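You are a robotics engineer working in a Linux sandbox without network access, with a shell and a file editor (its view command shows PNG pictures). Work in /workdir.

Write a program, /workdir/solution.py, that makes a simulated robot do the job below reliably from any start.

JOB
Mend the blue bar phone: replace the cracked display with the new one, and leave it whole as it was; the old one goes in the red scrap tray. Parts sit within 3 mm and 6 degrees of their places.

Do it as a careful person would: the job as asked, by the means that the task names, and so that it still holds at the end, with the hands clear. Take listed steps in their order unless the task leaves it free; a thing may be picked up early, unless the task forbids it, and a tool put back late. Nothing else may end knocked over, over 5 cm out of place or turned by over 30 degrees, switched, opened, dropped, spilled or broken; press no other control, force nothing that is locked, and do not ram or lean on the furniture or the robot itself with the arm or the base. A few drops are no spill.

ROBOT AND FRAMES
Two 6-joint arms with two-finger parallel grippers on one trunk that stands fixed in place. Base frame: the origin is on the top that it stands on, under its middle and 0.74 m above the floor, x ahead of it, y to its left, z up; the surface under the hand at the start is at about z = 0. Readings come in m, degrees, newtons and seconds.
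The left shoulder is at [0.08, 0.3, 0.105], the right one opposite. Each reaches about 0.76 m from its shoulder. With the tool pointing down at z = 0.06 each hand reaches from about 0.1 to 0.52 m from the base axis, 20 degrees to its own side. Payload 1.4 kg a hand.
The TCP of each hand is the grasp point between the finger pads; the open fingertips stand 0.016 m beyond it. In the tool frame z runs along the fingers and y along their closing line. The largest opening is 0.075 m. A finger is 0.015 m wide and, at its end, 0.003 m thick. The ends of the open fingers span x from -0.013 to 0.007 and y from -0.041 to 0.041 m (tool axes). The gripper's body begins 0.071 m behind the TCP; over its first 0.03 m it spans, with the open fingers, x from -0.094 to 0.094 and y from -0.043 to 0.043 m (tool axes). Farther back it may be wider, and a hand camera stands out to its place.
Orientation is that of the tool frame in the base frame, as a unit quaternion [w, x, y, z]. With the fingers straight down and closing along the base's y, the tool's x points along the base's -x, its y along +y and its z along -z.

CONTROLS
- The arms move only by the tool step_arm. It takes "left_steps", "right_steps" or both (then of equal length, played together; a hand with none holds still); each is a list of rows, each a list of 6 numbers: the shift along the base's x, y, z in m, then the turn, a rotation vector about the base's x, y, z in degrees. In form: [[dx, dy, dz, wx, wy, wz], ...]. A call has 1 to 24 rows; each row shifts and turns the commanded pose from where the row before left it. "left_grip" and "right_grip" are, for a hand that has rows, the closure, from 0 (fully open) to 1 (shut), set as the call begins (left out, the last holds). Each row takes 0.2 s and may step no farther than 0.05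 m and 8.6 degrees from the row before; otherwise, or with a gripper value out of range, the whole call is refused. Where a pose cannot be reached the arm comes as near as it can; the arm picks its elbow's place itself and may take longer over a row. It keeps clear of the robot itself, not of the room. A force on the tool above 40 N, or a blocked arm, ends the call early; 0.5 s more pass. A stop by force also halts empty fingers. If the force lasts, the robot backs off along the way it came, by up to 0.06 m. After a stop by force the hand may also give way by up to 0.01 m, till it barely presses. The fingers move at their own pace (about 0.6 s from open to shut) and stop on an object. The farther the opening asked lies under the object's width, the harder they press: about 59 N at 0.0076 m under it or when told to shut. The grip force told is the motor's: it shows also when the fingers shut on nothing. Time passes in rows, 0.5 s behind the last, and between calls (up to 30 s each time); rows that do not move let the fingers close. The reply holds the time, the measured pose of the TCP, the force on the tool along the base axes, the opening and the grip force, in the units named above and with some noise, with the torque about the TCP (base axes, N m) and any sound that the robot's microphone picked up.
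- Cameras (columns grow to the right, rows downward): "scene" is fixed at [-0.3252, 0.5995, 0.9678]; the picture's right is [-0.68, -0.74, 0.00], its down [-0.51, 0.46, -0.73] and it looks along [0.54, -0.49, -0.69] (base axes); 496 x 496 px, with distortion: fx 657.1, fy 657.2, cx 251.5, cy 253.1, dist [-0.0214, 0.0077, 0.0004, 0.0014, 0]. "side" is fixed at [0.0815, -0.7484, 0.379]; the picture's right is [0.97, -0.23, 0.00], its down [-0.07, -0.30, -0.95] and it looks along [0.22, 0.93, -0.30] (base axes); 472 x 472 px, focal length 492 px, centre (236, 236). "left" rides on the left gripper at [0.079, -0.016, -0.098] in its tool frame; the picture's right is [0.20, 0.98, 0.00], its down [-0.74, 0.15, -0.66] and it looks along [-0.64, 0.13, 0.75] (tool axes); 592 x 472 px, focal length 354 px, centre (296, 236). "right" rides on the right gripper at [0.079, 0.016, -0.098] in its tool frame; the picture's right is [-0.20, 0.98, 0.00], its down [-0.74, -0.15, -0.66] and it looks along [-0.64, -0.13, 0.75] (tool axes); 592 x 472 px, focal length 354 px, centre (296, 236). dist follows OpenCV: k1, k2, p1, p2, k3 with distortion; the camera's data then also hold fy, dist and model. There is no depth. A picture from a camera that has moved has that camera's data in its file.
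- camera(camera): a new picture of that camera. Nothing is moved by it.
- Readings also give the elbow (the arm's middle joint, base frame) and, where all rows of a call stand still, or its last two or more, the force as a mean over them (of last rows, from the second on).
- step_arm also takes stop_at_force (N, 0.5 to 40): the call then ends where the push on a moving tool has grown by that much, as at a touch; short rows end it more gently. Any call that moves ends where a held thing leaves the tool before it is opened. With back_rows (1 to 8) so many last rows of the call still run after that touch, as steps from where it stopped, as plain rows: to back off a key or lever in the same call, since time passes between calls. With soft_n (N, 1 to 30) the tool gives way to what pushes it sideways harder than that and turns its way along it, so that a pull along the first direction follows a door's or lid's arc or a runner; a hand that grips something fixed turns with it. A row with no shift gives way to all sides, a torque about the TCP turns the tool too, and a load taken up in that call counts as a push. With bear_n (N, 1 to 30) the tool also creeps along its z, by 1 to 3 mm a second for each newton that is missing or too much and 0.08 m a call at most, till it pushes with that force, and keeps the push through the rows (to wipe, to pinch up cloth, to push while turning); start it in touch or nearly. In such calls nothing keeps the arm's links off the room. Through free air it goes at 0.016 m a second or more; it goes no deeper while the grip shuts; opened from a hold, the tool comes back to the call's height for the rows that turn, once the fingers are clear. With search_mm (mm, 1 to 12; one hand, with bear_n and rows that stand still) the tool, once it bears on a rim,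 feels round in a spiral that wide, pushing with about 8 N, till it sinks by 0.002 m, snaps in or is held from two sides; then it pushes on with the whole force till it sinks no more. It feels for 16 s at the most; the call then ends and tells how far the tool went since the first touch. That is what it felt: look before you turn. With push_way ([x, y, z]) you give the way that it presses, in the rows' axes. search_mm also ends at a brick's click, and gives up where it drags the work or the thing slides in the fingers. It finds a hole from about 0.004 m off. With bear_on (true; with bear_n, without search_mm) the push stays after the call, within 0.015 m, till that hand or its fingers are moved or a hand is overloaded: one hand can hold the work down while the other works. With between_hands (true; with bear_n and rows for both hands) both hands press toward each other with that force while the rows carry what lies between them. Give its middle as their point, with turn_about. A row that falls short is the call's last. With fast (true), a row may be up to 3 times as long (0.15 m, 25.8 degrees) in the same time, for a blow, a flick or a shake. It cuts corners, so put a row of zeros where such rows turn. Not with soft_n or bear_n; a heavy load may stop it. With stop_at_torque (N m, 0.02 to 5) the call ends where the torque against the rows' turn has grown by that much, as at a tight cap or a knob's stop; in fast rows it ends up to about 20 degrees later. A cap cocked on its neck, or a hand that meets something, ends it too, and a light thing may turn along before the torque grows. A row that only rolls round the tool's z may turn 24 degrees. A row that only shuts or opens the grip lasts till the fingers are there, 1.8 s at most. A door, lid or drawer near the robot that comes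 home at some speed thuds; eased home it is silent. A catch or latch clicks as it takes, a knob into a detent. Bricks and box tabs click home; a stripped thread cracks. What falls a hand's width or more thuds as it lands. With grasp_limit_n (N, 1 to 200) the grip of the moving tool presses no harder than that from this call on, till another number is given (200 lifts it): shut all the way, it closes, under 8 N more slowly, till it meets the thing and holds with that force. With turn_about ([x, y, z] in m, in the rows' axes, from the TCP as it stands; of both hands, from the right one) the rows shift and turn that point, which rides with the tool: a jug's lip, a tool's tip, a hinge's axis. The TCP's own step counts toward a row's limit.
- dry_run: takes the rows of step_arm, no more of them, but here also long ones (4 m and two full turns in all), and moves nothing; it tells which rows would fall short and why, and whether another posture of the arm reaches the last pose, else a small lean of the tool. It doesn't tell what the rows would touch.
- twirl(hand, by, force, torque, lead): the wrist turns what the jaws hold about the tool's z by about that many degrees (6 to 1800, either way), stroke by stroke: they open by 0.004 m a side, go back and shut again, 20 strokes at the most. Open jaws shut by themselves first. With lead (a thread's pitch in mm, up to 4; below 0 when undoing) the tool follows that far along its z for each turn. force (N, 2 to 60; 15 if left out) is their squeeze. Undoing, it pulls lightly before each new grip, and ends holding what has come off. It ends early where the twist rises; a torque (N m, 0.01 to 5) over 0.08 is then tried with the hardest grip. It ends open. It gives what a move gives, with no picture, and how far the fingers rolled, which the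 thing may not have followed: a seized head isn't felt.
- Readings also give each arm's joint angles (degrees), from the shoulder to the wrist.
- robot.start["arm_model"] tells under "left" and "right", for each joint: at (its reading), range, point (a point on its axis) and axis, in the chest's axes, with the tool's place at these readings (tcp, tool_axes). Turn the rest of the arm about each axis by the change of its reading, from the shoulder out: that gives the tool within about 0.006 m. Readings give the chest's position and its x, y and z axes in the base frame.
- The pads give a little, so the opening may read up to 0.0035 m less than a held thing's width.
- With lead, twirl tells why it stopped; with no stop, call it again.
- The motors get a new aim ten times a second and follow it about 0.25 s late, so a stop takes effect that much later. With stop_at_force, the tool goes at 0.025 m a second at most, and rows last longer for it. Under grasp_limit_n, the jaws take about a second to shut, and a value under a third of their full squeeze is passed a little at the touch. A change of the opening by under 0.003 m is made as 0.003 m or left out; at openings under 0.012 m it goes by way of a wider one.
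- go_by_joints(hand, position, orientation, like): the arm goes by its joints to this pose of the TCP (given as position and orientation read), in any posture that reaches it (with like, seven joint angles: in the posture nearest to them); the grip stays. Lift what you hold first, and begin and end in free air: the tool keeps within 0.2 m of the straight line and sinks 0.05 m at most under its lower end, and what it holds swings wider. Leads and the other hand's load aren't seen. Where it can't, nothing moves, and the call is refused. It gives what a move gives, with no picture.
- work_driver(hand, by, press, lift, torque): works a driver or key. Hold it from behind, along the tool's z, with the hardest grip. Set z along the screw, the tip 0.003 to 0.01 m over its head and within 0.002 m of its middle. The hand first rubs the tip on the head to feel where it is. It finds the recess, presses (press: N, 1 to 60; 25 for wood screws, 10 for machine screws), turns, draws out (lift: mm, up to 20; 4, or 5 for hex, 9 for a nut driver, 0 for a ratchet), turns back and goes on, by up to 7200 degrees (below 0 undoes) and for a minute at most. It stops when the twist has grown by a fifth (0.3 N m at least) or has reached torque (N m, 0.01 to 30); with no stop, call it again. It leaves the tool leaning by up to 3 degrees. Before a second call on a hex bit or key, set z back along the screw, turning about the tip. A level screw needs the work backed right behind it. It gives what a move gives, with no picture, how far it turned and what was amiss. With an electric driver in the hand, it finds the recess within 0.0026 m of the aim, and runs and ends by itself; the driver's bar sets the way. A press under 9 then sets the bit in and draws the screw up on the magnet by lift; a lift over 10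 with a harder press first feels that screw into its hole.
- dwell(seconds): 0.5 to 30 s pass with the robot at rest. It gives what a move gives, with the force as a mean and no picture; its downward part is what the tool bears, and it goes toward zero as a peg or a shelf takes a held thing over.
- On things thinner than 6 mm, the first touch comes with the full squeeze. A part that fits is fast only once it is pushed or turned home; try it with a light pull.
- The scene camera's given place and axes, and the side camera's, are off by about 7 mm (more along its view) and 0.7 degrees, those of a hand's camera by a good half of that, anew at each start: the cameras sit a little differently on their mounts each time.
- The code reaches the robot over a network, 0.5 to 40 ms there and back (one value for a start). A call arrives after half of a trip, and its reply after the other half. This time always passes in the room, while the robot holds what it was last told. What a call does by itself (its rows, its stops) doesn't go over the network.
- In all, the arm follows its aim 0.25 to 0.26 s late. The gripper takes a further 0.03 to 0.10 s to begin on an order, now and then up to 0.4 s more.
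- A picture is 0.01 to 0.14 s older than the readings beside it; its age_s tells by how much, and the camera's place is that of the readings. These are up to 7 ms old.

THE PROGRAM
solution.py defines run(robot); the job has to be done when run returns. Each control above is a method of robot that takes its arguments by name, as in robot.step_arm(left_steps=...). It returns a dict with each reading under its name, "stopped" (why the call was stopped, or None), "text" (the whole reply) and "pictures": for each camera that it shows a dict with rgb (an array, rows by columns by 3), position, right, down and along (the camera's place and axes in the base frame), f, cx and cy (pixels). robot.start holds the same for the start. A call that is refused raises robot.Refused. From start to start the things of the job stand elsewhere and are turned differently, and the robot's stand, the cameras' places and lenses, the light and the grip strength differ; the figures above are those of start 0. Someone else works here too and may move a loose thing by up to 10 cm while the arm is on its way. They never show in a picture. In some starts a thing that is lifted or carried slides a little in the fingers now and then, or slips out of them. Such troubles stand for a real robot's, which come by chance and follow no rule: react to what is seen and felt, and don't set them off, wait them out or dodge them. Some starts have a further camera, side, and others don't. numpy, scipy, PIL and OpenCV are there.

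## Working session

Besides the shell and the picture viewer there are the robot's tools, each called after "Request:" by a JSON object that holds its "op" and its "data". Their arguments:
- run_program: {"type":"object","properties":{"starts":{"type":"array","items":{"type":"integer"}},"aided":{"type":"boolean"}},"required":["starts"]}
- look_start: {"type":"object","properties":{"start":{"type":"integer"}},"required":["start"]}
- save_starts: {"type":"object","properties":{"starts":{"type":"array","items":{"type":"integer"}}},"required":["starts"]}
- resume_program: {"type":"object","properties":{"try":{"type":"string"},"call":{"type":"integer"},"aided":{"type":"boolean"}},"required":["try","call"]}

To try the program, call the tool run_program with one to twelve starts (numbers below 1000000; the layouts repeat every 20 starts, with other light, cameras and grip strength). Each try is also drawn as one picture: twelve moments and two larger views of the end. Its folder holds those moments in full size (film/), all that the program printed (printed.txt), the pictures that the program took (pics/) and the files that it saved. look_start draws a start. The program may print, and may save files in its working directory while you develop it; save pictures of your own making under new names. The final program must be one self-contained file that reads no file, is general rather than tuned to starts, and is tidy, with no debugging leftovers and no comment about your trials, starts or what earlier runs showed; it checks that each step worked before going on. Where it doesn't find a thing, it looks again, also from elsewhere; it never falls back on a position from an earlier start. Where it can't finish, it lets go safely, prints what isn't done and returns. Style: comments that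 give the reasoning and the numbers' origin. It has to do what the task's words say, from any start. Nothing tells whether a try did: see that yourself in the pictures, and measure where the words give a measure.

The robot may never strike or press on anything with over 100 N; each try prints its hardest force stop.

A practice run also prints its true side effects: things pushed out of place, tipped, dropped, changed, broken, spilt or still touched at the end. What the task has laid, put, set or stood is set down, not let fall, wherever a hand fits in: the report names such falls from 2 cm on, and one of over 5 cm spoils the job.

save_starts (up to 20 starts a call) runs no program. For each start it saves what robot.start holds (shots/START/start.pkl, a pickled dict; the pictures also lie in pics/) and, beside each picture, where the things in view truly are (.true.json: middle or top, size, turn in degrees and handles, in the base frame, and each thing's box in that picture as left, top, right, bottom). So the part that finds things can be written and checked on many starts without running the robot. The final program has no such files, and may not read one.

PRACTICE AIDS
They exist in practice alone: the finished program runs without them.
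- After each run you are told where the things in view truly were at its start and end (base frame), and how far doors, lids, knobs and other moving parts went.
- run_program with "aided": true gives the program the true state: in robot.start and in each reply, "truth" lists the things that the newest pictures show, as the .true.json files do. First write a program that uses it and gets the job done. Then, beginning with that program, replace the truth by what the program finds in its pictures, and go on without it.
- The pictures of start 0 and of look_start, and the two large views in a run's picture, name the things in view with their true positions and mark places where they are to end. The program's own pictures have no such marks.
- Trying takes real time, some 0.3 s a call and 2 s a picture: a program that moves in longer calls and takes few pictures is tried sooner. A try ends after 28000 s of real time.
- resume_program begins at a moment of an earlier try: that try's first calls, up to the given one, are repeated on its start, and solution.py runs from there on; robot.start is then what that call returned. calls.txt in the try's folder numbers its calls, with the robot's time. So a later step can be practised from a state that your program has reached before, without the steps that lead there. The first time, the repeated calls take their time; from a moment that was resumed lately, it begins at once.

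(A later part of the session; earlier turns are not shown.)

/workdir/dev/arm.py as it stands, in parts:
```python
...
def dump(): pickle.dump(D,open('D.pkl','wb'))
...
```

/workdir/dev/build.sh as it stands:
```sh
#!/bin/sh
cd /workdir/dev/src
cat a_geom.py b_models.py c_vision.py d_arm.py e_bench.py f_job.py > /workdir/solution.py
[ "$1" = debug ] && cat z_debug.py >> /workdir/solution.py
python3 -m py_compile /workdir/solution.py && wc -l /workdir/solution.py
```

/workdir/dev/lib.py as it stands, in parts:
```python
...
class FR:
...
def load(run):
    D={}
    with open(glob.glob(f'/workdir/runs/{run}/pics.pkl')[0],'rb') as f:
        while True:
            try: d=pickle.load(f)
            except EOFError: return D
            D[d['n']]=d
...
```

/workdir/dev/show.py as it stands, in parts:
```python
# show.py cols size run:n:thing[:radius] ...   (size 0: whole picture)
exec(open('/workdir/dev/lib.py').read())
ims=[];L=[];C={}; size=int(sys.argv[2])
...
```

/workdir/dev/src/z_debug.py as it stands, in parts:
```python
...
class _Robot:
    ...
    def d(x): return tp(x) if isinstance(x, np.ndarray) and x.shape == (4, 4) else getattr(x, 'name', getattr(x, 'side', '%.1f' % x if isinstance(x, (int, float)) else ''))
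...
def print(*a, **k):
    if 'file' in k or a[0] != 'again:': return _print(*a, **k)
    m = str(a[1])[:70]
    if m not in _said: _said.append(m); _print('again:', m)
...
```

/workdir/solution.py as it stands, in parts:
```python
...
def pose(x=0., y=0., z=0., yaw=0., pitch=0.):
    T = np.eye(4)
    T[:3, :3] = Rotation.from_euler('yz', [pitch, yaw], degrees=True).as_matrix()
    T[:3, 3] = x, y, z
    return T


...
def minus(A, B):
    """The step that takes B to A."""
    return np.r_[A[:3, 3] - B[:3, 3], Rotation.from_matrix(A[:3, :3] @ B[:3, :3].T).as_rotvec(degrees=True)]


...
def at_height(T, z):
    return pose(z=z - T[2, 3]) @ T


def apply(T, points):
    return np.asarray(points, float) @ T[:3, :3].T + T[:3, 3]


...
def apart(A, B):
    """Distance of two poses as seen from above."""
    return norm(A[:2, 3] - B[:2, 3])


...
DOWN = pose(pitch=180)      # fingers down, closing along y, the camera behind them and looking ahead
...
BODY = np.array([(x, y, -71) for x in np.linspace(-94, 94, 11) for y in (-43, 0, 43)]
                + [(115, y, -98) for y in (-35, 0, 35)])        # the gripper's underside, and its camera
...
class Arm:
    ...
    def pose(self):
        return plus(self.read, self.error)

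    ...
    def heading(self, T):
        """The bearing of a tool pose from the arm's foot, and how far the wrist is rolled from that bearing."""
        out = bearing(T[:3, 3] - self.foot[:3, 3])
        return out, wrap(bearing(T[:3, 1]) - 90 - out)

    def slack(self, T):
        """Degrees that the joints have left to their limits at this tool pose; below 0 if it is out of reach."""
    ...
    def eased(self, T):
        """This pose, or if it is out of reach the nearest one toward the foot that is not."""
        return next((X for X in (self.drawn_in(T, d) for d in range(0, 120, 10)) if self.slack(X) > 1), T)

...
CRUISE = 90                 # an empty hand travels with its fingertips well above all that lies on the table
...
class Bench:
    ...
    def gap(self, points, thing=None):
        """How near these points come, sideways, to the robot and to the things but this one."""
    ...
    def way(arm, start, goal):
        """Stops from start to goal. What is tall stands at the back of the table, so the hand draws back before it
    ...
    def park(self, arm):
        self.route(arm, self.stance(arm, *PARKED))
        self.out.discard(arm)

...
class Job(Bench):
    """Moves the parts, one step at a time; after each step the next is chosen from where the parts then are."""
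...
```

Request:
{"op": "run_program", "data": {"starts": [27,33,10,11], "aided": true}}

```text
start 27: the program ran to its end; ended at 487 s after 313 calls; force stops 0; side effects: none; picture: runs/021_start27/film.png
truly, at the start (base frame, m): new display middle [0.257, 0.337, 0.003], turned -13.0 degrees; call key strip middle [0.25, 0.12, 0.026], turned -90.0 degrees; number keypad middle [0.22, 0.12, 0.026], turned -90.0 degrees; rear housing middle [0.256, 0.12, 0.014], turned -90.0 degrees; steel inner frame middle [0.256, 0.12, 0.02], turned -90.0 degrees; blue front cover middle [0.256, 0.12, 0.023], turned -90.0 degrees; cracked display middle [0.28, 0.12, 0.019], turned -90.0 degrees; scrap tray top [0.077, 0.494, 0.004], turned -85.0 degrees; bar phone leaflet middle [0.495, 0.365, 0.133], turned -88.0 degrees; screen press leaflet middle [0.519, -0.295, 0.133], turned -90.0 degrees; red pressure plate middle [0.351, -0.32, 0.017], turned 0.0 degrees; gold phone body middle [0.196, -0.28, 0.004], turned -90.0 degrees; new white screen middle [0.196, -0.37, 0.015], turned -90.0 degrees; screen rest middle [0.196, -0.37, 0.007], turned -90.0 degrees; red scrap tray middle [0.077, 0.494, 0.01], turned -85.0 degrees
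truly, at the end (base frame, m): new display middle [0.28, 0.12, 0.019], turned -90.0 degrees; earpiece middle [0.308, 0.121, 0.025], turned -89.0 degrees; call key strip middle [0.25, 0.12, 0.026], turned -89.0 degrees; number keypad middle [0.22, 0.12, 0.026], turned -90.0 degrees; rear housing middle [0.256, 0.12, 0.014], turned -90.0 degrees; steel inner frame middle [0.256, 0.12, 0.02], turned -90.0 degrees; blue front cover middle [0.256, 0.12, 0.023], turned -90.0 degrees; cracked display middle [0.08, 0.494, 0.007], turned -24.0 degrees; scrap tray top [0.079, 0.494, 0.004], turned -85.0 degrees; new white screen middle [0.196, -0.37, 0.015], turned -90.0 degrees; screen rest middle [0.196, -0.37, 0.007], turned -90.0 degrees; red scrap tray middle [0.079, 0.494, 0.01], turned -85.0 degrees; gold phone body middle [0.196, -0.28, 0.004], turned -90.0 degrees; red pressure plate middle [0.351, -0.32, 0.017], turned 0.0 degrees; bar phone leaflet middle [0.495, 0.365, 0.133], turned -88.0 degrees; screen press leaflet middle [0.519, -0.295, 0.133], turned -90.0 degrees
done
calls 313 pics 70 clock 487 cpu 80 real 655

start 33: the program ran to its end; ended at 387 s after 239 calls; force stops 0; side effects: none; picture: runs/021_start33/film.png
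truly, at the start (base frame, m): new display middle [0.303, -0.039, 0.003], turned -69.0 degrees; call key strip middle [0.3, -0.13, 0.026], turned -90.0 degrees; number keypad middle [0.27, -0.13, 0.026], turned -90.0 degrees; rear housing middle [0.306, -0.13, 0.014], turned -90.0 degrees; steel inner frame middle [0.306, -0.13, 0.02], turned -90.0 degrees; blue front cover middle [0.306, -0.13, 0.023], turned -90.0 degrees; cracked display middle [0.33, -0.13, 0.019], turned -90.0 degrees; scrap tray top [0.163, 0.239, 0.004], turned -87.0 degrees; bar phone leaflet middle [0.526, -0.099, 0.133], turned -94.0 degrees; red scrap tray middle [0.163, 0.239, 0.01], turned -87.0 degrees; red pressure plate middle [0.401, -0.57, 0.017], turned 0.0 degrees; screen press leaflet middle [0.569, -0.545, 0.133], turned -90.0 degrees; gold phone body middle [0.246, -0.53, 0.004], turned -90.0 degrees; new white screen middle [0.246, -0.62, 0.015], turned -90.0 degrees
truly, at the end (base frame, m): new display middle [0.303, -0.039, 0.003], turned -69.0 degrees; call key strip middle [0.228, -0.003, 0.01], turned -60.0 degrees; number keypad middle [0.203, -0.018, 0.01], turned -60.0 degrees; rear housing middle [0.306, -0.13, 0.014], turned -90.0 degrees; steel inner frame middle [0.234, 0.0, 0.004], turned -60.0 degrees; blue front cover middle [0.267, -0.233, 0.006], turned -90.0 degrees; cracked display middle [0.164, 0.225, 0.007], turned 3.0 degrees; scrap tray top [0.163, 0.239, 0.004], turned -87.0 degrees; red scrap tray middle [0.163, 0.239, 0.01], turned -87.0 degrees; gold phone body middle [0.246, -0.53, 0.004], turned -90.0 degrees; new white screen middle [0.246, -0.62, 0.015], turned -90.0 degrees; screen rest middle [0.246, -0.62, 0.007], turned -90.0 degrees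; red pressure plate middle [0.401, -0.57, 0.017], turned 0.0 degrees; screen press leaflet middle [0.569, -0.545, 0.133], turned -90.0 degrees; bar phone leaflet middle [0.526, -0.099, 0.133], turned -94.0 degrees
again: the right arm is at the end of its reach
again: something is in the way of the cracked display
again: the fingers missed the new display
stopped: the hands cannot bring the new display to the phone
not done: new display to phone, frame to phone, cover to phone
calls 239 pics 68 clock 387 cpu 56 real 517

start 10: the program ran to its end; ended at 489 s after 299 calls; force stops 0; side effects: none; picture: runs/021_start10/film.png
truly, at the start (base frame, m): new display middle [0.232, 0.112, 0.003], turned 120.0 degrees; call key strip middle [0.25, -0.08, 0.026], turned -90.0 degrees; number keypad middle [0.22, -0.08, 0.026], turned -90.0 degrees; rear housing middle [0.256, -0.08, 0.014], turned -90.0 degrees; steel inner frame middle [0.256, -0.08, 0.02], turned -90.0 degrees; blue front cover middle [0.256, -0.08, 0.023], turned -90.0 degrees; cracked display middle [0.28, -0.08, 0.019], turned -90.0 degrees; scrap tray top [0.273, 0.243, 0.004], turned -92.0 degrees; red scrap tray middle [0.273, 0.243, 0.01], turned -92.0 degrees; bar phone leaflet middle [0.478, 0.158, 0.133], turned -100.0 degrees; screen press leaflet middle [0.519, -0.495, 0.133], turned -90.0 degrees; red pressure plate middle [0.351, -0.52, 0.017], turned 0.0 degrees; gold phone body middle [0.196, -0.48, 0.004], turned -90.0 degrees; new white screen middle [0.196, -0.57, 0.015], turned -90.0 degrees; screen rest middle [0.196, -0.57, 0.007], turned -90.0 degrees
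truly, at the end (base frame, m): new display middle [0.28, -0.08, 0.019], turned -90.0 degrees; earpiece middle [0.308, -0.08, 0.025], turned -89.0 degrees; call key strip middle [0.25, -0.08, 0.026], turned -90.0 degrees; number keypad middle [0.22, -0.08, 0.026], turned -90.0 degrees; rear housing middle [0.256, -0.08, 0.014], turned -90.0 degrees; steel inner frame middle [0.256, -0.08, 0.02], turned -90.0 degrees; blue front cover middle [0.256, -0.081, 0.022], turned -90.0 degrees; cracked display middle [0.274, 0.244, 0.007], turned -92.0 degrees; scrap tray top [0.273, 0.243, 0.004], turned -92.0 degrees; gold phone body middle [0.196, -0.48, 0.004], turned -90.0 degrees; red scrap tray middle [0.273, 0.243, 0.01], turned -92.0 degrees; new white screen middle [0.196, -0.57, 0.015], turned -90.0 degrees; screen rest middle [0.196, -0.57, 0.007], turned -90.0 degrees; red pressure plate middle [0.351, -0.52, 0.017], turned 0.0 degrees; screen press leaflet middle [0.519, -0.495, 0.133], turned -90.0 degrees; bar phone leaflet middle [0.478, 0.158, 0.133], turned -100.0 degrees
done
calls 299 pics 63 clock 489 cpu 60 real 639

start 11: the program ran to its end; ended at 596 s after 408 calls; force stops 0; side effects: none; picture: runs/021_start11/film.png
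truly, at the start (base frame, m): new display middle [0.429, 0.086, 0.003], turned -145.0 degrees; call key strip middle [0.35, -0.13, 0.026], turned -90.0 degrees; number keypad middle [0.32, -0.13, 0.026], turned -90.0 degrees; rear housing middle [0.356, -0.13, 0.014], turned -90.0 degrees; steel inner frame middle [0.356, -0.13, 0.02], turned -90.0 degrees; blue front cover middle [0.356, -0.13, 0.023], turned -90.0 degrees; cracked display middle [0.38, -0.13, 0.019], turned -90.0 degrees; scrap tray top [0.317, 0.128, 0.004], turned -76.0 degrees; red scrap tray middle [0.317, 0.128, 0.01], turned -76.0 degrees; gold phone body middle [0.296, -0.53, 0.004], turned -90.0 degrees; red pressure plate middle [0.451, -0.57, 0.017], turned 0.0 degrees; bar phone leaflet middle [0.588, 0.037, 0.133], turned -88.0 degrees; screen press leaflet middle [0.619, -0.545, 0.133], turned -90.0 degrees; new white screen middle [0.296, -0.62, 0.015], turned -90.0 degrees; screen rest middle [0.296, -0.62, 0.007], turned -90.0 degrees
truly, at the end (base frame, m): new display middle [0.38, -0.13, 0.019], turned -90.0 degrees; earpiece middle [0.408, -0.131, 0.025], turned -90.0 degrees; call key strip middle [0.35, -0.13, 0.026], turned -90.0 degrees; number keypad middle [0.321, -0.13, 0.026], turned -90.0 degrees; rear housing middle [0.356, -0.13, 0.014], turned -90.0 degrees; steel inner frame middle [0.356, -0.13, 0.02], turned -90.0 degrees; blue front cover middle [0.356, -0.13, 0.023], turned -90.0 degrees; cracked display middle [0.322, 0.13, 0.007], turned -46.0 degrees; scrap tray top [0.317, 0.128, 0.004], turned -76.0 degrees; gold phone body middle [0.296, -0.53, 0.004], turned -90.0 degrees; new white screen middle [0.296, -0.62, 0.015], turned -90.0 degrees;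 screen rest middle [0.296, -0.62, 0.007], turned -90.0 degrees; red scrap tray middle [0.317, 0.128, 0.01], turned -76.0 degrees; red pressure plate middle [0.451, -0.57, 0.017], turned 0.0 degrees
again: the new display has moved
done
calls 408 pics 75 clock 596 cpu 75 real 764
```

```bash
cd /workdir/runs; cut -c1-200 021_start33/log.txt | sed -n '1,400p' | grep -v 'see phone ok' | tail -150
```

```text
 124   214    skim [27 27 27 26 26 26]
 126   216    #36 see cracked ok 0.91/0.85/25 in hand [-1.5 -0.1 -20.0 -0.4 20.4 0.4]
 126   216    #36 see tray ok 0.74/0.70/29 (157 245 0.0 y-86 t0.0) derr [0.2 -0.2 -2.1 0.2 -1.1 0.1] true(163 239 0 y3 t0)
 129   220    touch_down lag 8.4 f [-1.2 -6.6 -1.6] miss [0.4 1.0 10.4 0.1 0.1 0.1]
 129   220 MISHAP something is in the way of the cracked display
 129   220    plan right grasp(-6 0 19.3 y-0 t20.4) -> tray (158 231 4.0 y94 t0.0)
 129   220 lay  right cracked display tray (158 231 4.0 y94 t0.0)
 129   220    skim [26 26 26 26 26]
 131   222    #37 see cracked ok 0.88/0.47/25 in hand [-1.4 -0.1 -20.1 -0.3 20.3 0.4]
 131   222    #37 see tray ok 0.80/0.71/20 (156 246 0.0 y-87 t0.0) derr [-0.9 -0.4 1.5 -0.2 1.1 -0.0] true(163 239 0 y3 t0)
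 137   228    touch_down lag 13.2 f [0.8 1.4 -0.4] miss [0.4 0.2 9.2 -0.0 -0.1 0.1]
 139   231    grip [48.1] -> 47.9 at (157 226 42.8 y94 t21.0)
 142   234    #38 see tray ok 0.86/0.56/22 (157 248 0.0 y-87 t0.0) derr [0.0 0.9 -1.7 1.1 0.0 -0.0] true(163 239 0 y3 t0)
 142   234    #38 see cracked ok 0.98/0.00/1 (157 229 4.0 y94 t0.0) derr [-0.6 -0.4 -0.8 -0.7 0.4 0.1] true(164 225 4 y93 t0)
 142   234    plan right grasp(-0 0 19.0 y0 t0.0) -> phone (328 -128 16.3 y1 t0.0)
 142   234 pick  right new display (-0 0 19.0 y0 t0.0)
 145   244    grip [53.6] -> 54.0 at (278 -59 90.8 y22 t1.5)
 146   244    #39 see frame ok 0.91/0.62/25 (228 -0 0.0 y31 t0.0) derr [-0.6 0.2 10.1 0.3 0.4 -0.0] true(234 0 0 y30 t0)
 146   244    #39 see new dis ok 0.99/0.00/1 (298 -37 0.0 y22 t0.0) derr [0.1 0.0 0.1 0.0 -0.1 -0.0] true(303 -39 0 y21 t0)
 148   248    grip [49.6] -> 50.2 at (297 -38 45.5 y23 t1.2)
 149   248    #40 see frame ok 0.92/0.73/25 (228 1 0.0 y31 t0.0) derr [0.3 -0.1 -0.2 0.0 -0.1 -0.0] true(234 0 0 y30 t0)
 149   248    #40 see new dis ok 0.99/0.00/1 (298 -37 0.0 y22 t0.0) derr [0.1 -0.1 0.1 -0.1 -0.1 -0.0] true(303 -39 0 y21 t0)
 150   250    settle [-0.3 0.1 18.9 0.7 -1.3 0.5]
 151   251    relax (297 -36 50.3 y23 t1.9)
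 152   251    #41 see frame ok 0.93/0.72/25 (227 1 0.0 y31 t0.0) derr [-0.1 -0.2 0.1 -0.1 -0.0 0.0] true(234 0 0 y30 t0)
 152   251    #41 see new dis ok 0.98/0.00/1 (297 -37 0.0 y22 t0.0) derr [-0.2 -0.0 -0.4 -0.0 0.1 0.0] true(303 -39 0 y21 t0)
 152   251    settle [-0.5 0.4 30.9 0.7 -1.6 0.8]
 153   253    relax (296 -37 61.5 y24 t2.4)
 154   253    #42 see frame ok 0.93/0.55/25 (227 1 0.0 y31 t0.0) derr [0.0 0.2 0.4 0.1 -0.3 0.1] true(234 0 0 y30 t0)
 154   253    #42 see new dis ok 0.99/0.00/1 (297 -37 0.0 y22 t0.0) derr [-0.3 -0.1 -0.6 -0.1 0.2 0.0] true(303 -39 0 y21 t0)
 154   253    settle [-1.4 0.1 42.4 1.2 -2.2 1.1]
 155   254    relax (295 -36 73.0 y24 t3.0)
 156   254    #43 see frame ok 0.97/0.00/1 (225 1 0.0 y31 t0.0) derr [-0.9 0.2 -0.9 0.3 0.8 -0.1] true(234 0 0 y30 t0)
 156   254    #43 see new dis ok 0.99/0.00/1 (296 -36 0.0 y22 t0.0) derr [0.6 0.1 1.0 0.0 -0.4 -0.0] true(303 -39 0 y21 t0)
 157   259    grip [0.0 22.0] -> 0.0 at (294 -36 75.8 y24 t3.1)
 158   261    grip [49.6] -> 49.4 at (296 -36 76.1 y24 t3.6)
 158   261 MISHAP the fingers missed the new display
 158   261    plan right grasp(-0 -0 18.5 y90 t0.0) -> phone (328 -128 16.3 y1 t0.0)
 158   261 pick  right new display (-0 -0 18.5 y90 t0.0)
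 161   269    grip [57.9] -> 57.4 at (276 -58 89.6 y113 t1.5)
 162   269    #44 see frame ok 0.96/0.00/1 (227 1 0.0 y31 t0.0) derr [0.4 -1.4 1.1 -0.9 -0.6 0.1] true(234 0 0 y30 t0)
 162   269    #44 see new dis ok 0.98/0.00/1 (297 -38 0.0 y22 t0.0) derr [-0.2 -0.4 -0.8 -0.2 0.1 0.0] true(303 -39 0 y21 t0)
 164   272    grip [53.9] -> 54.3 at (297 -38 44.5 y113 t1.1)
 165   272    #45 see frame ok 0.98/0.00/1 (227 1 0.0 y31 t0.0) derr [-0.0 0.3 0.1 0.2 0.0 0.0] true(234 0 0 y30 t0)
 165   272    #45 see new dis ok 0.97/0.00/1 (297 -37 0.0 y22 t0.0) derr [0.0 -0.3 -0.8 -0.2 -0.0 -0.0] true(303 -39 0 y21 t0)
 166   274    settle [0.3 1.3 19.0 1.3 0.4 0.8]
 167   275    relax (297 -37 49.0 y113 t1.9)
 168   275    #46 see frame ok 0.98/0.00/1 (227 1 0.0 y31 t0.0) derr [0.1 0.3 0.7 0.1 -0.0 -0.0] true(234 0 0 y30 t0)
 168   275    #46 see new dis ok 0.96/0.00/1 (297 -38 0.0 y22 t0.0) derr [0.0 -0.3 -0.9 -0.2 -0.0 -0.0] true(303 -39 0 y21 t0)
 168   275    settle [-0.7 0.9 30.3 1.6 1.0 1.2]
 169   276    relax (296 -37 61.2 y114 t2.8)
 170   276    #47 see frame ok 0.98/0.00/1 (227 1 0.0 y31 t0.0) derr [0.0 0.3 1.2 0.2 -0.1 0.0] true(234 0 0 y30 t0)
 170   276    #47 see new dis ok 0.98/0.00/1 (298 -38 0.0 y22 t0.0) derr [0.0 -0.3 -1.0 -0.2 -0.0 -0.0] true(303 -39 0 y21 t0)
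 170   276    settle [-2.0 0.6 42.9 2.3 1.6 1.5]
 171   277    relax (294 -37 73.6 y114 t3.4)
 172   277    #48 see frame ok 0.98/0.00/1 (227 0 0.0 y31 t0.0) derr [-0.0 0.2 1.1 0.1 0.0 -0.0] true(234 0 0 y30 t0)
 172   277    #48 see new dis ok 0.98/0.00/1 (297 -38 0.0 y22 t0.0) derr [-0.0 -0.3 -1.1 -0.2 0.0 -0.0] true(303 -39 0 y21 t0)
 173   282    grip [0.0 22.0] -> 0.0 at (294 -37 76.9 y114 t3.8)
 174   284    grip [53.9] -> 54.0 at (295 -37 76.8 y114 t3.8)
 174   284 MISHAP the fingers missed the new display
 174   284    plan right grasp(-0 0 18.0 y0 t0.0) -> phone (328 -128 16.3 y1 t0.0)
 174   284 pick  right new display (-0 0 18.0 y0 t0.0)
 177   292    grip [53.6] -> 54.0 at (277 -60 90.6 y23 t1.7)
 178   292    #49 see frame ok 0.93/0.58/25 (228 -1 0.0 y31 t0.0) derr [0.1 1.2 1.5 0.9 0.1 -0.1] true(234 0 0 y30 t0)
 178   292    #49 see new dis ok 0.99/0.00/1 (298 -38 0.0 y22 t0.0) derr [-0.0 -0.0 -0.1 -0.0 0.0 0.0] true(303 -39 0 y21 t0)
 180   296    grip [49.6] -> 50.2 at (297 -38 44.7 y23 t1.1)
 181   296    #50 see frame ok 0.90/0.53/25 (228 -0 0.0 y31 t0.0) derr [0.3 -0.1 -0.2 -0.0 -0.2 -0.0] true(234 0 0 y30 t0)
 181   296    #50 see new dis ok 0.99/0.00/1 (298 -38 0.0 y22 t0.0) derr [-0.3 -0.0 -0.6 -0.0 0.2 0.0] true(303 -39 0 y21 t0)
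 182   298    settle [0.6 1.0 18.6 1.0 -1.1 0.5]
 183   299    relax (297 -36 49.1 y23 t2.3)
 184   299    #51 see frame ok 0.93/0.64/25 (227 1 0.0 y31 t0.0) derr [-0.0 -0.1 0.0 -0.0 -0.0 -0.0] true(234 0 0 y30 t0)
 184   299    #51 see new dis ok 0.99/0.00/1 (297 -37 0.0 y22 t0.0) derr [-0.2 -0.1 -0.4 -0.1 0.1 -0.0] true(303 -39 0 y21 t0)
 184   299    settle [-0.2 0.2 30.7 1.3 -1.7 0.8]
 185   301    relax (295 -37 60.1 y24 t2.8)
 186   301    #52 see frame ok 0.92/0.52/25 (226 0 0.0 y31 t0.0) derr [-0.2 0.3 -0.2 0.4 0.3 -0.1] true(234 0 0 y30 t0)
 186   301    #52 see new dis ok 0.98/0.00/1 (297 -37 0.0 y22 t0.0) derr [0.4 0.0 0.5 0.0 -0.2 -0.0] true(303 -39 0 y21 t0)
 186   301    settle [-1.2 0.5 42.3 2.0 -2.1 1.3]
 187   303    relax (294 -36 71.6 y24 t3.4)
 188   303    #53 see frame ok 0.97/0.70/19 (228 -0 0.0 y31 t0.0) derr [0.3 -0.3 0.5 -0.4 -0.4 0.1] true(234 0 0 y30 t0)
 188   303    #53 see new dis ok 0.99/0.00/1 (297 -38 0.0 y22 t0.0) derr [-0.3 -0.1 -0.6 -0.1 0.2 0.0] true(303 -39 0 y21 t0)
 189   308    grip [0.0 22.0] -> 0.0 at (295 -37 74.8 y24 t3.9)
 190   309    grip [49.6] -> 50.2 at (295 -36 76.0 y24 t4.0)
 190   309 MISHAP the fingers missed the new display
 190   309    plan right grasp(-0 -0 17.5 y90 t0.0) -> phone (328 -128 16.3 y1 t0.0)
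 190   309 pick  right new display (-0 -0 17.5 y90 t0.0)
 193   318    grip [57.9] -> 58.1 at (276 -59 88.0 y113 t1.3)
 194   318    #54 see frame ok 0.96/0.00/1 (228 1 0.0 y31 t0.0) derr [0.5 -0.5 1.1 -0.2 -0.3 0.0] true(234 0 0 y30 t0)
 194   318    #54 see new dis ok 0.98/0.00/1 (298 -38 0.0 y22 t0.0) derr [-0.2 -0.4 -0.8 -0.2 0.1 0.0] true(303 -39 0 y21 t0)
 196   321    grip [53.9] -> 54.0 at (296 -39 44.9 y112 t1.0)
 197   321    #55 see frame ok 0.98/0.00/1 (227 0 0.0 y31 t0.0) derr [0.0 0.0 0.4 -0.0 0.1 -0.0] true(234 0 0 y30 t0)
 197   321    #55 see new dis ok 0.97/0.00/1 (298 -38 0.0 y22 t0.0) derr [0.1 -0.3 -0.8 -0.2 -0.0 -0.0] true(303 -39 0 y21 t0)
 198   322    settle [0.1 1.2 19.3 0.9 0.4 0.3]
 199   324    relax (297 -37 48.7 y113 t2.1)
 200   324    #56 see frame ok 0.98/0.00/1 (227 1 0.0 y31 t0.0) derr [0.0 0.4 0.5 0.3 -0.0 -0.0] true(234 0 0 y30 t0)
 200   324    #56 see new dis ok 0.97/0.00/1 (298 -38 0.0 y22 t0.0) derr [-0.0 -0.3 -0.9 -0.2 0.0 -0.0] true(303 -39 0 y21 t0)
 200   324    settle [-0.7 1.0 30.7 1.6 1.4 0.5]
 201   325    relax (297 -37 60.5 y113 t2.9)
 202   325    #57 see frame ok 0.98/0.00/1 (228 0 0.0 y31 t0.0) derr [0.1 0.3 1.1 0.2 -0.1 -0.0] true(234 0 0 y30 t0)
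 202   325    #57 see new dis ok 0.99/0.00/1 (298 -38 0.0 y22 t0.0) derr [-0.0 -0.3 -0.9 -0.2 0.0 -0.0] true(303 -39 0 y21 t0)
 202   325    settle [-1.1 1.7 43.2 2.0 1.9 0.9]
 203   326    relax (296 -36 73.2 y113 t3.6)
 204   326    #58 see new dis ok 0.95/0.55/4 (301 -40 0.0 y22 t0.0) derr [-0.2 -1.0 -7.0 -0.6 0.1 0.0] true(303 -39 0 y21 t0)
 205   331    grip [0.0 22.0] -> 0.0 at (298 -39 74.8 y113 t4.7)
 206   332    grip [53.9] -> 54.0 at (298 -39 74.8 y113 t4.7)
 206   332 MISHAP the fingers missed the new display
 206   332    plan right grasp(-5 0 17.7 y0 t20.0) -> phone (328 -128 16.3 y1 t0.0)
 206   332 pick  right new display (-5 0 17.7 y0 t20.0)
 209   341    grip [53.6] -> 54.0 at (257 -70 85.3 y22 t21.4)
 210   341    #59 see new dis ok 1.00/0.00/1 (299 -37 0.0 y22 t0.0) derr [-0.1 0.0 -0.4 0.0 0.1 -0.0] true(303 -39 0 y21 t0)
 212   345    grip [49.6] -> 49.0 at (293 -40 45.0 y22 t20.9)
 213   345    #60 see frame ok 0.96/0.00/2 (229 1 0.0 y30 t0.0) derr [0.2 0.2 -0.6 0.2 0.0 -0.0] true(234 0 0 y30 t0)
 213   345    #60 see new dis ok 1.00/0.00/1 (299 -36 0.0 y22 t0.0) derr [0.1 0.0 -0.0 0.0 -0.1 -0.0] true(303 -39 0 y21 t0)
 214   346    settle [-0.1 0.9 19.3 0.8 -1.2 0.4]
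 215   347    relax (294 -38 49.4 y22 t22.1)
 216   347    #61 see frame ok 0.94/0.72/25 (229 2 0.0 y30 t0.0) derr [0.0 -0.4 0.0 -0.2 0.1 -0.0] true(234 0 0 y30 t0)
 216   347    #61 see new dis ok 0.99/0.00/1 (299 -36 0.0 y22 t0.0) derr [0.1 0.1 -0.2 0.1 -0.1 -0.0] true(303 -39 0 y21 t0)
 216   347    settle [0.3 -0.5 31.5 0.7 -1.9 0.6]
 217   349    relax (294 -38 60.9 y23 t22.7)
 218   349    #62 see frame ok 0.85/0.75/25 (230 2 0.0 y31 t0.0) derr [-0.1 -0.3 0.4 0.2 -0.6 0.1] true(234 0 0 y30 t0)
 218   349    #62 see new dis ok 1.00/0.00/1 (298 -36 0.0 y22 t0.0) derr [-0.4 -0.1 -0.9 -0.1 0.4 0.0] true(303 -39 0 y21 t0)
 218   349    settle [0.3 -0.3 42.6 1.2 -2.7 0.8]
 219   350    relax (293 -38 72.9 y23 t23.7)
 220   350    #63 see frame ok 0.78/0.32/25 (231 1 0.0 y31 t0.0) derr [1.4 -0.1 1.0 0.1 -0.4 0.1] true(234 0 0 y30 t0)
 220   350    #63 see new dis ok 1.00/0.00/2 (299 -36 0.0 y22 t0.0) derr [-0.4 -0.1 -1.1 -0.1 0.4 0.0] true(303 -39 0 y21 t0)
 221   355    grip [0.0 22.0] -> 0.0 at (294 -38 74.6 y23 t24.1)
 222   357    grip [49.6] -> 49.8 at (294 -38 74.5 y23 t23.8)
 222   357 MISHAP the fingers missed the new display
 222   357    plan right grasp(-0 0 16.5 y0 t0.0) -> phone (328 -128 16.3 y1 t0.0)
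 222   357 pick  right new display (-0 0 16.5 y0 t0.0)
 224   361    grip [53.6] -> 53.6 at (279 -57 88.7 y23 t1.5)
 225   361    #64 see frame ok 0.91/0.58/25 (229 -1 0.0 y31 t0.0) derr [-0.1 -0.2 2.4 0.0 0.1 -0.1] true(234 0 0 y30 t0)
 225   361    #64 see new dis ok 0.99/0.00/1 (299 -38 0.0 y22 t0.0) derr [0.0 -0.0 -0.1 -0.0 -0.0 0.0] true(303 -39 0 y21 t0)
 227   365    grip [49.6] -> 49.8 at (298 -38 43.6 y23 t1.3)
 228   365    #65 see new dis ok 1.00/0.00/1 (299 -37 0.0 y22 t0.0) derr [-0.1 0.0 -0.4 0.0 0.1 0.0] true(303 -39 0 y21 t0)
 229   367    settle [-0.1 1.5 18.6 0.7 -1.4 0.4]
 230   368    relax (298 -35 47.5 y22 t2.1)
 231   368    #66 see frame ok 0.93/0.73/25 (229 3 0.0 y30 t0.0) derr [0.2 0.5 -0.1 0.3 -0.1 -0.0] true(234 0 0 y30 t0)
 231   368    #66 see new dis ok 0.99/0.00/1 (298 -35 0.0 y22 t0.0) derr [-0.2 -0.0 -0.4 -0.0 0.1 -0.0] true(303 -39 0 y21 t0)
 231   368    settle [0.1 0.5 30.5 1.1 -1.9 0.7]
 232   370    relax (297 -35 58.4 y23 t3.0)
 233   370    #67 see frame ok 0.95/0.00/3 (229 3 0.0 y30 t0.0) derr [0.3 0.2 0.5 -0.1 -0.1 -0.0] true(234 0 0 y30 t0)
 233   370    #67 see new dis ok 0.99/0.00/1 (299 -35 0.0 y22 t0.0) derr [-0.2 -0.0 -0.5 -0.0 0.1 0.0] true(303 -39 0 y21 t0)
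 233   370    settle [-1.8 0.7 41.9 1.4 -2.5 0.9]
 234   371    relax (296 -35 69.4 y23 t3.3)
 235   371    #68 see frame ok 0.97/0.00/1 (227 3 0.0 y30 t0.0) derr [-0.4 0.4 -0.8 0.4 0.5 -0.1] true(234 0 0 y30 t0)
 235   371    #68 see new dis ok 0.98/0.00/1 (298 -34 0.0 y22 t0.0) derr [0.4 0.1 0.6 0.0 -0.3 -0.0] true(303 -39 0 y21 t0)
 236   376    grip [0.0 22.0] -> 0.0 at (297 -34 72.7 y23 t4.0)
 237   377    grip [49.6] -> 49.8 at (297 -34 72.7 y23 t4.0)
 237   377 MISHAP the fingers missed the new display
 237   377 park  right
```

```bash
cd /workdir/runs; cut -c1-220 021_start33/log.txt | awk '$1>=100 && $1<=130'; sed -n '108,132p' 021_start33/calls.txt | cut -c1-260
```

```text
 101   180    touch_down lag 6.6 f [1.2 1.3 4.3] miss [-0.1 0.3 2.6 0.2 -0.2 0.1]
 103   182    grip [59.2] -> 59.3 at (220 1 20.6 y30 t0.4)
 106   185    #30 see frame ok 0.99/0.00/1 (230 3 0.0 y31 t0.0) derr [0.2 -0.3 -2.0 -0.6 -0.3 0.2] true(234 0 0 y30 t0)
 106   185    plan right grasp(-5 0 19.7 y0 t20.0) -> tray (158 235 4.0 y64 t0.0)
 106   185 pick  right cracked display (-5 0 19.7 y0 t20.0)
 108   192    grip [53.6] -> 53.2 at (277 -144 86.3 y1 t19.9)
 109   192    #31 see phone ok 0.98/0.00/1 (304 -128 0.0 y1 t0.0) derr [-1.6 0.5 0.6 0.9 0.3 0.2] true(306 -130 8 y0 t0)
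 111   196    grip [49.6] -> 49.4 at (321 -127 47.8 y1 t19.9)
 112   196    #32 see phone ok 0.99/0.00/1 (304 -128 0.0 y1 t0.0) derr [0.1 0.1 -0.1 0.0 0.2 0.0] true(306 -130 8 y0 t0)
 114   198    settle [-0.4 -0.4 0.2 -0.2 0.1 0.0]
 115   198    relax (321 -128 36.1 y1 t19.9)
 116   198    #33 see phone ok 0.98/0.00/1 (304 -128 0.0 y1 t0.0) derr [0.6 -0.9 -0.2 0.0 -0.0 -0.2] true(306 -130 8 y0 t0)
 117   201    grip [0.0 22.0] -> 39.1 at (322 -129 36.0 y0 t19.9)
 119   202    #34 see cracked ok 0.96/0.00/1 in hand [-1.6 -0.1 -19.8 -0.5 20.2 0.3]
 119   202    plan right grasp(-5 -0 19.1 y-0 t20.2) -> tray (158 235 4.0 y94 t0.0)
 119   202 lay  right cracked display tray (158 235 4.0 y94 t0.0)
 119   202    skim [23 24 24 25 25 25 26 26 26 17 17 23 23 24 24 24 24 24 24 18 13 13 14 14 14 15 21 35 36 36 36 37 37 37 37]
 122   211    #35 see cracked ok 0.88/0.81/25 in hand [-1.3 -0.1 -20.3 -0.5 20.2 0.3]
 122   211    #35 see tray ok 0.82/0.69/23 (154 247 0.0 y-86 t0.0) derr [0.5 -0.8 -7.9 -1.1 -0.8 0.1] true(163 239 0 y3 t0)
 123   213    !! None ['right hand out of reach, approached as far as the arm can: row 3 (row 3: the arm would meet the other arm; short by 0.005 m and 0.0 degrees)']
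 124   214    !! None ['right hand out of reach, approached as far as the arm can: row 1 (row 1: the arm would meet the other arm; short by 0.004 m and 2.0 degrees)']
 124   214 MISHAP the right arm is at the end of its reach
 124   214    plan right grasp(-6 -0 19.5 y-0 t20.2) -> tray (155 232 4.0 y64 t0.0)
 124   214 lay  right cracked display tray (155 232 4.0 y64 t0.0)
 124   214    skim [27 27 27 26 26 26]
 126   216    #36 see cracked ok 0.91/0.85/25 in hand [-1.5 -0.1 -20.0 -0.4 20.4 0.4]
 126   216    #36 see tray ok 0.74/0.70/29 (157 245 0.0 y-86 t0.0) derr [0.2 -0.2 -2.1 0.2 -1.1 0.1] true(163 239 0 y3 t0)
 129   220    touch_down lag 8.4 f [-1.2 -6.6 -1.6] miss [0.4 1.0 10.4 0.1 0.1 0.1]
 129   220 MISHAP something is in the way of the cracked display
 129   220    plan right grasp(-6 0 19.3 y-0 t20.4) -> tray (158 231 4.0 y94 t0.0)
 129   220 lay  right cracked display tray (158 231 4.0 y94 t0.0)
 129   220    skim [26 26 26 26 26]
108 192.1 s step_arm
109 192.1 s camera
110 194.1 s step_arm
111 195.6 s step_arm
112 195.6 s camera
113 196.8 s step_arm
114 197.5 s step_arm
115 198.4 s step_arm
116 198.4 s camera
117 200.8 s step_arm
118 202.1 s step_arm
119 202.1 s camera
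120 207.6 s step_arm
121 210.7 s step_arm
122 210.7 s camera
123 213.0 s step_arm
124 213.7 s step_arm
125 215.7 s step_arm
126 215.7 s camera
127 218.3 s step_arm
128 219.0 s step_arm
129 219.7 s step_arm
130 222.3 s step_arm
131 222.3 s camera
132 224.7 s step_arm
```

```bash
cd /workdir/dev; ls; cat > /tmp/exp.py <<'E'

def run(robot):
    import pickle
    j = Job(robot); rng = np.random.default_rng(0); R = []
    for a in j.arms: j.park(a)
    n = 0
    while n < 900:
        arm = j.arms[n % 2]
        T = pose(rng.uniform(40, 300), rng.uniform(-560, 560), rng.uniform(18, 40), rng.uniform(-180, 180), rng.choice([0, 0, 0, -10, 10, -20, 20])) @ DOWN
        if not (abs(arm.heading(T)[1]) < 135 and 110 < apart(T, arm.foot) < 550): continue
        g = j.gap(apply(T, BODY))
        if g < -5 or arm.slack(T) < 1 or (g > 90 and rng.random() > .08): continue
        stops = [arm.eased(X) for X in j.way(arm, arm.pose, at_height(T, CRUISE))]
        if len(stops) > 20: stops = stops[:2] + stops[2:-2:2] + stops[-2:]
        stops = [arm.command] + stops + [T]
        rows = [(minus(B, A) / [1000, 1000, 1000, 1, 1, 1]).tolist() for A, B in zip(stops, stops[1:])]
        try: t = robot.dry_run(**{arm.side + '_steps': rows})['text']
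        except robot.Refused as e: t = 'REFUSED ' + str(e)
        R.append((arm.side, T, len(rows), t)); n += 1
    pickle.dump(R, open('dry.pkl', 'wb'))
E
./build.sh; cat /tmp/exp.py >> /workdir/solution.py
```

```text
arm.py
b1.pkl
b1.py
b2.pkl
b2.py
ba.py
base.py
build.sh
crop.py
dv.py
e1.py
e2.py
e3.py
e4.py
e5.py
ed.py
h1.py
h2.py
h3.pkl
h3.py
k1.py
l1.py
lib.py
mont.py
moved.py
r1.py
s1.py
show.py
src
t1.py
t10.py
t11.py
t12.py
t13.py
t14.py
t15.py
t16.py
t17.py
t2.pkl
t2.py
t2s.py
t3.py
t4.py
t5.py
t6.py
t7.py
t8.py
t9.py
util.py
vis.py
x1.py
1271 /workdir/solution.py
```

Request:
{"op": "run_program", "data": {"starts": [0], "aided": true}}

```text
start 0: the program ran to its end; ended at 72 s after 902 calls; force stops 0; side effects: none; picture: runs/022_start0/film.png
truly, at the start (base frame, m): new display middle [0.388, 0.01, 0.003], turned 46.0 degrees; call key strip middle [0.35, -0.13, 0.026], turned -90.0 degrees; number keypad middle [0.32, -0.13, 0.026], turned -90.0 degrees; rear housing middle [0.356, -0.13, 0.014], turned -90.0 degrees; steel inner frame middle [0.356, -0.13, 0.02], turned -90.0 degrees; blue front cover middle [0.356, -0.13, 0.023], turned -90.0 degrees; cracked display middle [0.38, -0.13, 0.019], turned -90.0 degrees; scrap tray top [0.218, 0.088, 0.004], turned -115.0 degrees; gold phone body middle [0.296, -0.53, 0.004], turned -90.0 degrees; red scrap tray middle [0.218, 0.088, 0.01], turned -115.0 degrees; red pressure plate middle [0.451, -0.57, 0.017], turned 0.0 degrees; screen press leaflet middle [0.619, -0.545, 0.133], turned -90.0 degrees; bar phone leaflet middle [0.617, 0.025, 0.133], turned -89.0 degrees; new white screen middle [0.296, -0.62, 0.015], turned -90.0 degrees; screen rest middle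 [0.296, -0.62, 0.007], turned -90.0 degrees
truly, at the end (base frame, m): new display middle [0.388, 0.01, 0.003], turned 46.0 degrees; call key strip middle [0.35, -0.13, 0.026], turned -90.0 degrees; number keypad middle [0.32, -0.13, 0.026], turned -90.0 degrees; rear housing middle [0.356, -0.13, 0.014], turned -90.0 degrees; steel inner frame middle [0.356, -0.13, 0.02], turned -90.0 degrees; blue front cover middle [0.356, -0.13, 0.023], turned -90.0 degrees; cracked display middle [0.38, -0.13, 0.019], turned -90.0 degrees; scrap tray top [0.218, 0.088, 0.004], turned -115.0 degrees; gold phone body middle [0.296, -0.53, 0.004], turned -90.0 degrees; new white screen middle [0.296, -0.62, 0.015], turned -90.0 degrees; screen rest middle [0.296, -0.62, 0.007], turned -90.0 degrees; red scrap tray middle [0.218, 0.088, 0.01], turned -115.0 degrees; red pressure plate middle [0.451, -0.57, 0.017], turned 0.0 degrees; screen press leaflet middle [0.619, -0.545, 0.133], turned -90.0 degrees
```

```bash
cd /workdir/dev; cat > t18.py <<'E'
exec(open('/workdir/dev/lib.py').read())
import re,collections
R=pickle.load(open('/workdir/runs/022_start0/dry.pkl','rb')); j=Job(FR())
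c=collections.Counter(re.sub(r'[\d.]+','N',t)[:230] for *_,t in R)
for k,v in c.most_common(14): print(v,repr(k))
E
python3 t18.py
```

```text
657 'every row is in reach'
73 'REFUSED the rows must be a list of N to N entries'
26 "left hand would fall short: row N (row N: the arm would meet the robot's body; short by N m and N degrees; no clear posture reaches the last pose from here)"
17 "left hand would fall short: row N (row N: the arm would meet the robot's body; short by N m and N degrees; no clear posture reaches the last pose from here; it does with the tool turned by [-N, N, N] degrees about the base axes)"
14 "right hand would fall short: row N, N (row N: the arm would meet the robot's body; short by N m and N degrees; no clear posture reaches the last pose from here)"
14 "right hand would fall short: row N (row N: the arm would meet the robot's body; short by N m and N degrees; no clear posture reaches the last pose from here)"
11 "left hand would fall short: row N, N (row N: the arm would meet the robot's body; short by N m and N degrees; no clear posture reaches the last pose from here)"
10 "right hand would fall short: row N (row N: the arm would meet the robot's body; short by N m and N degrees; no clear posture reaches the last pose from here; it does with the tool turned by [N, N, N] degrees about the base axes)"
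8 "right hand would fall short: row N (row N: the arm would meet the robot's body; short by N m and N degrees; no clear posture reaches the last pose from here; it does with the tool turned by [-N, N, N] degrees about the base axes)"
7 "left hand would fall short: row N (row N: the arm would meet the robot's body; short by N m and N degrees; no clear posture reaches the last pose from here; it does with the tool turned by [N, N, N] degrees about the base axes)"
7 "left hand would fall short: row N, N (row N: the arm would meet the robot's body; short by N m and N degrees; no clear posture reaches the last pose from here; it does with the tool turned by [-N, N, N] degrees about the base axes"
6 "left hand would fall short: row N (row N: the arm would meet the robot's body; short by N m and N degrees; another posture of the arm reaches the last pose)"
5 "left hand would fall short: row N (row N: the arm would meet the robot's body; short by N m and N degrees; no clear posture reaches the last pose from here; it does with the tool turned by [-N, -N, N] degrees about the base axes)"
5 "left hand would fall short: row N (row N: the arm would meet the robot's body; short by N m and N degrees; no clear posture reaches the last pose from here; it does with the tool turned by [-N, N, -N] degrees about the base axes)"
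```

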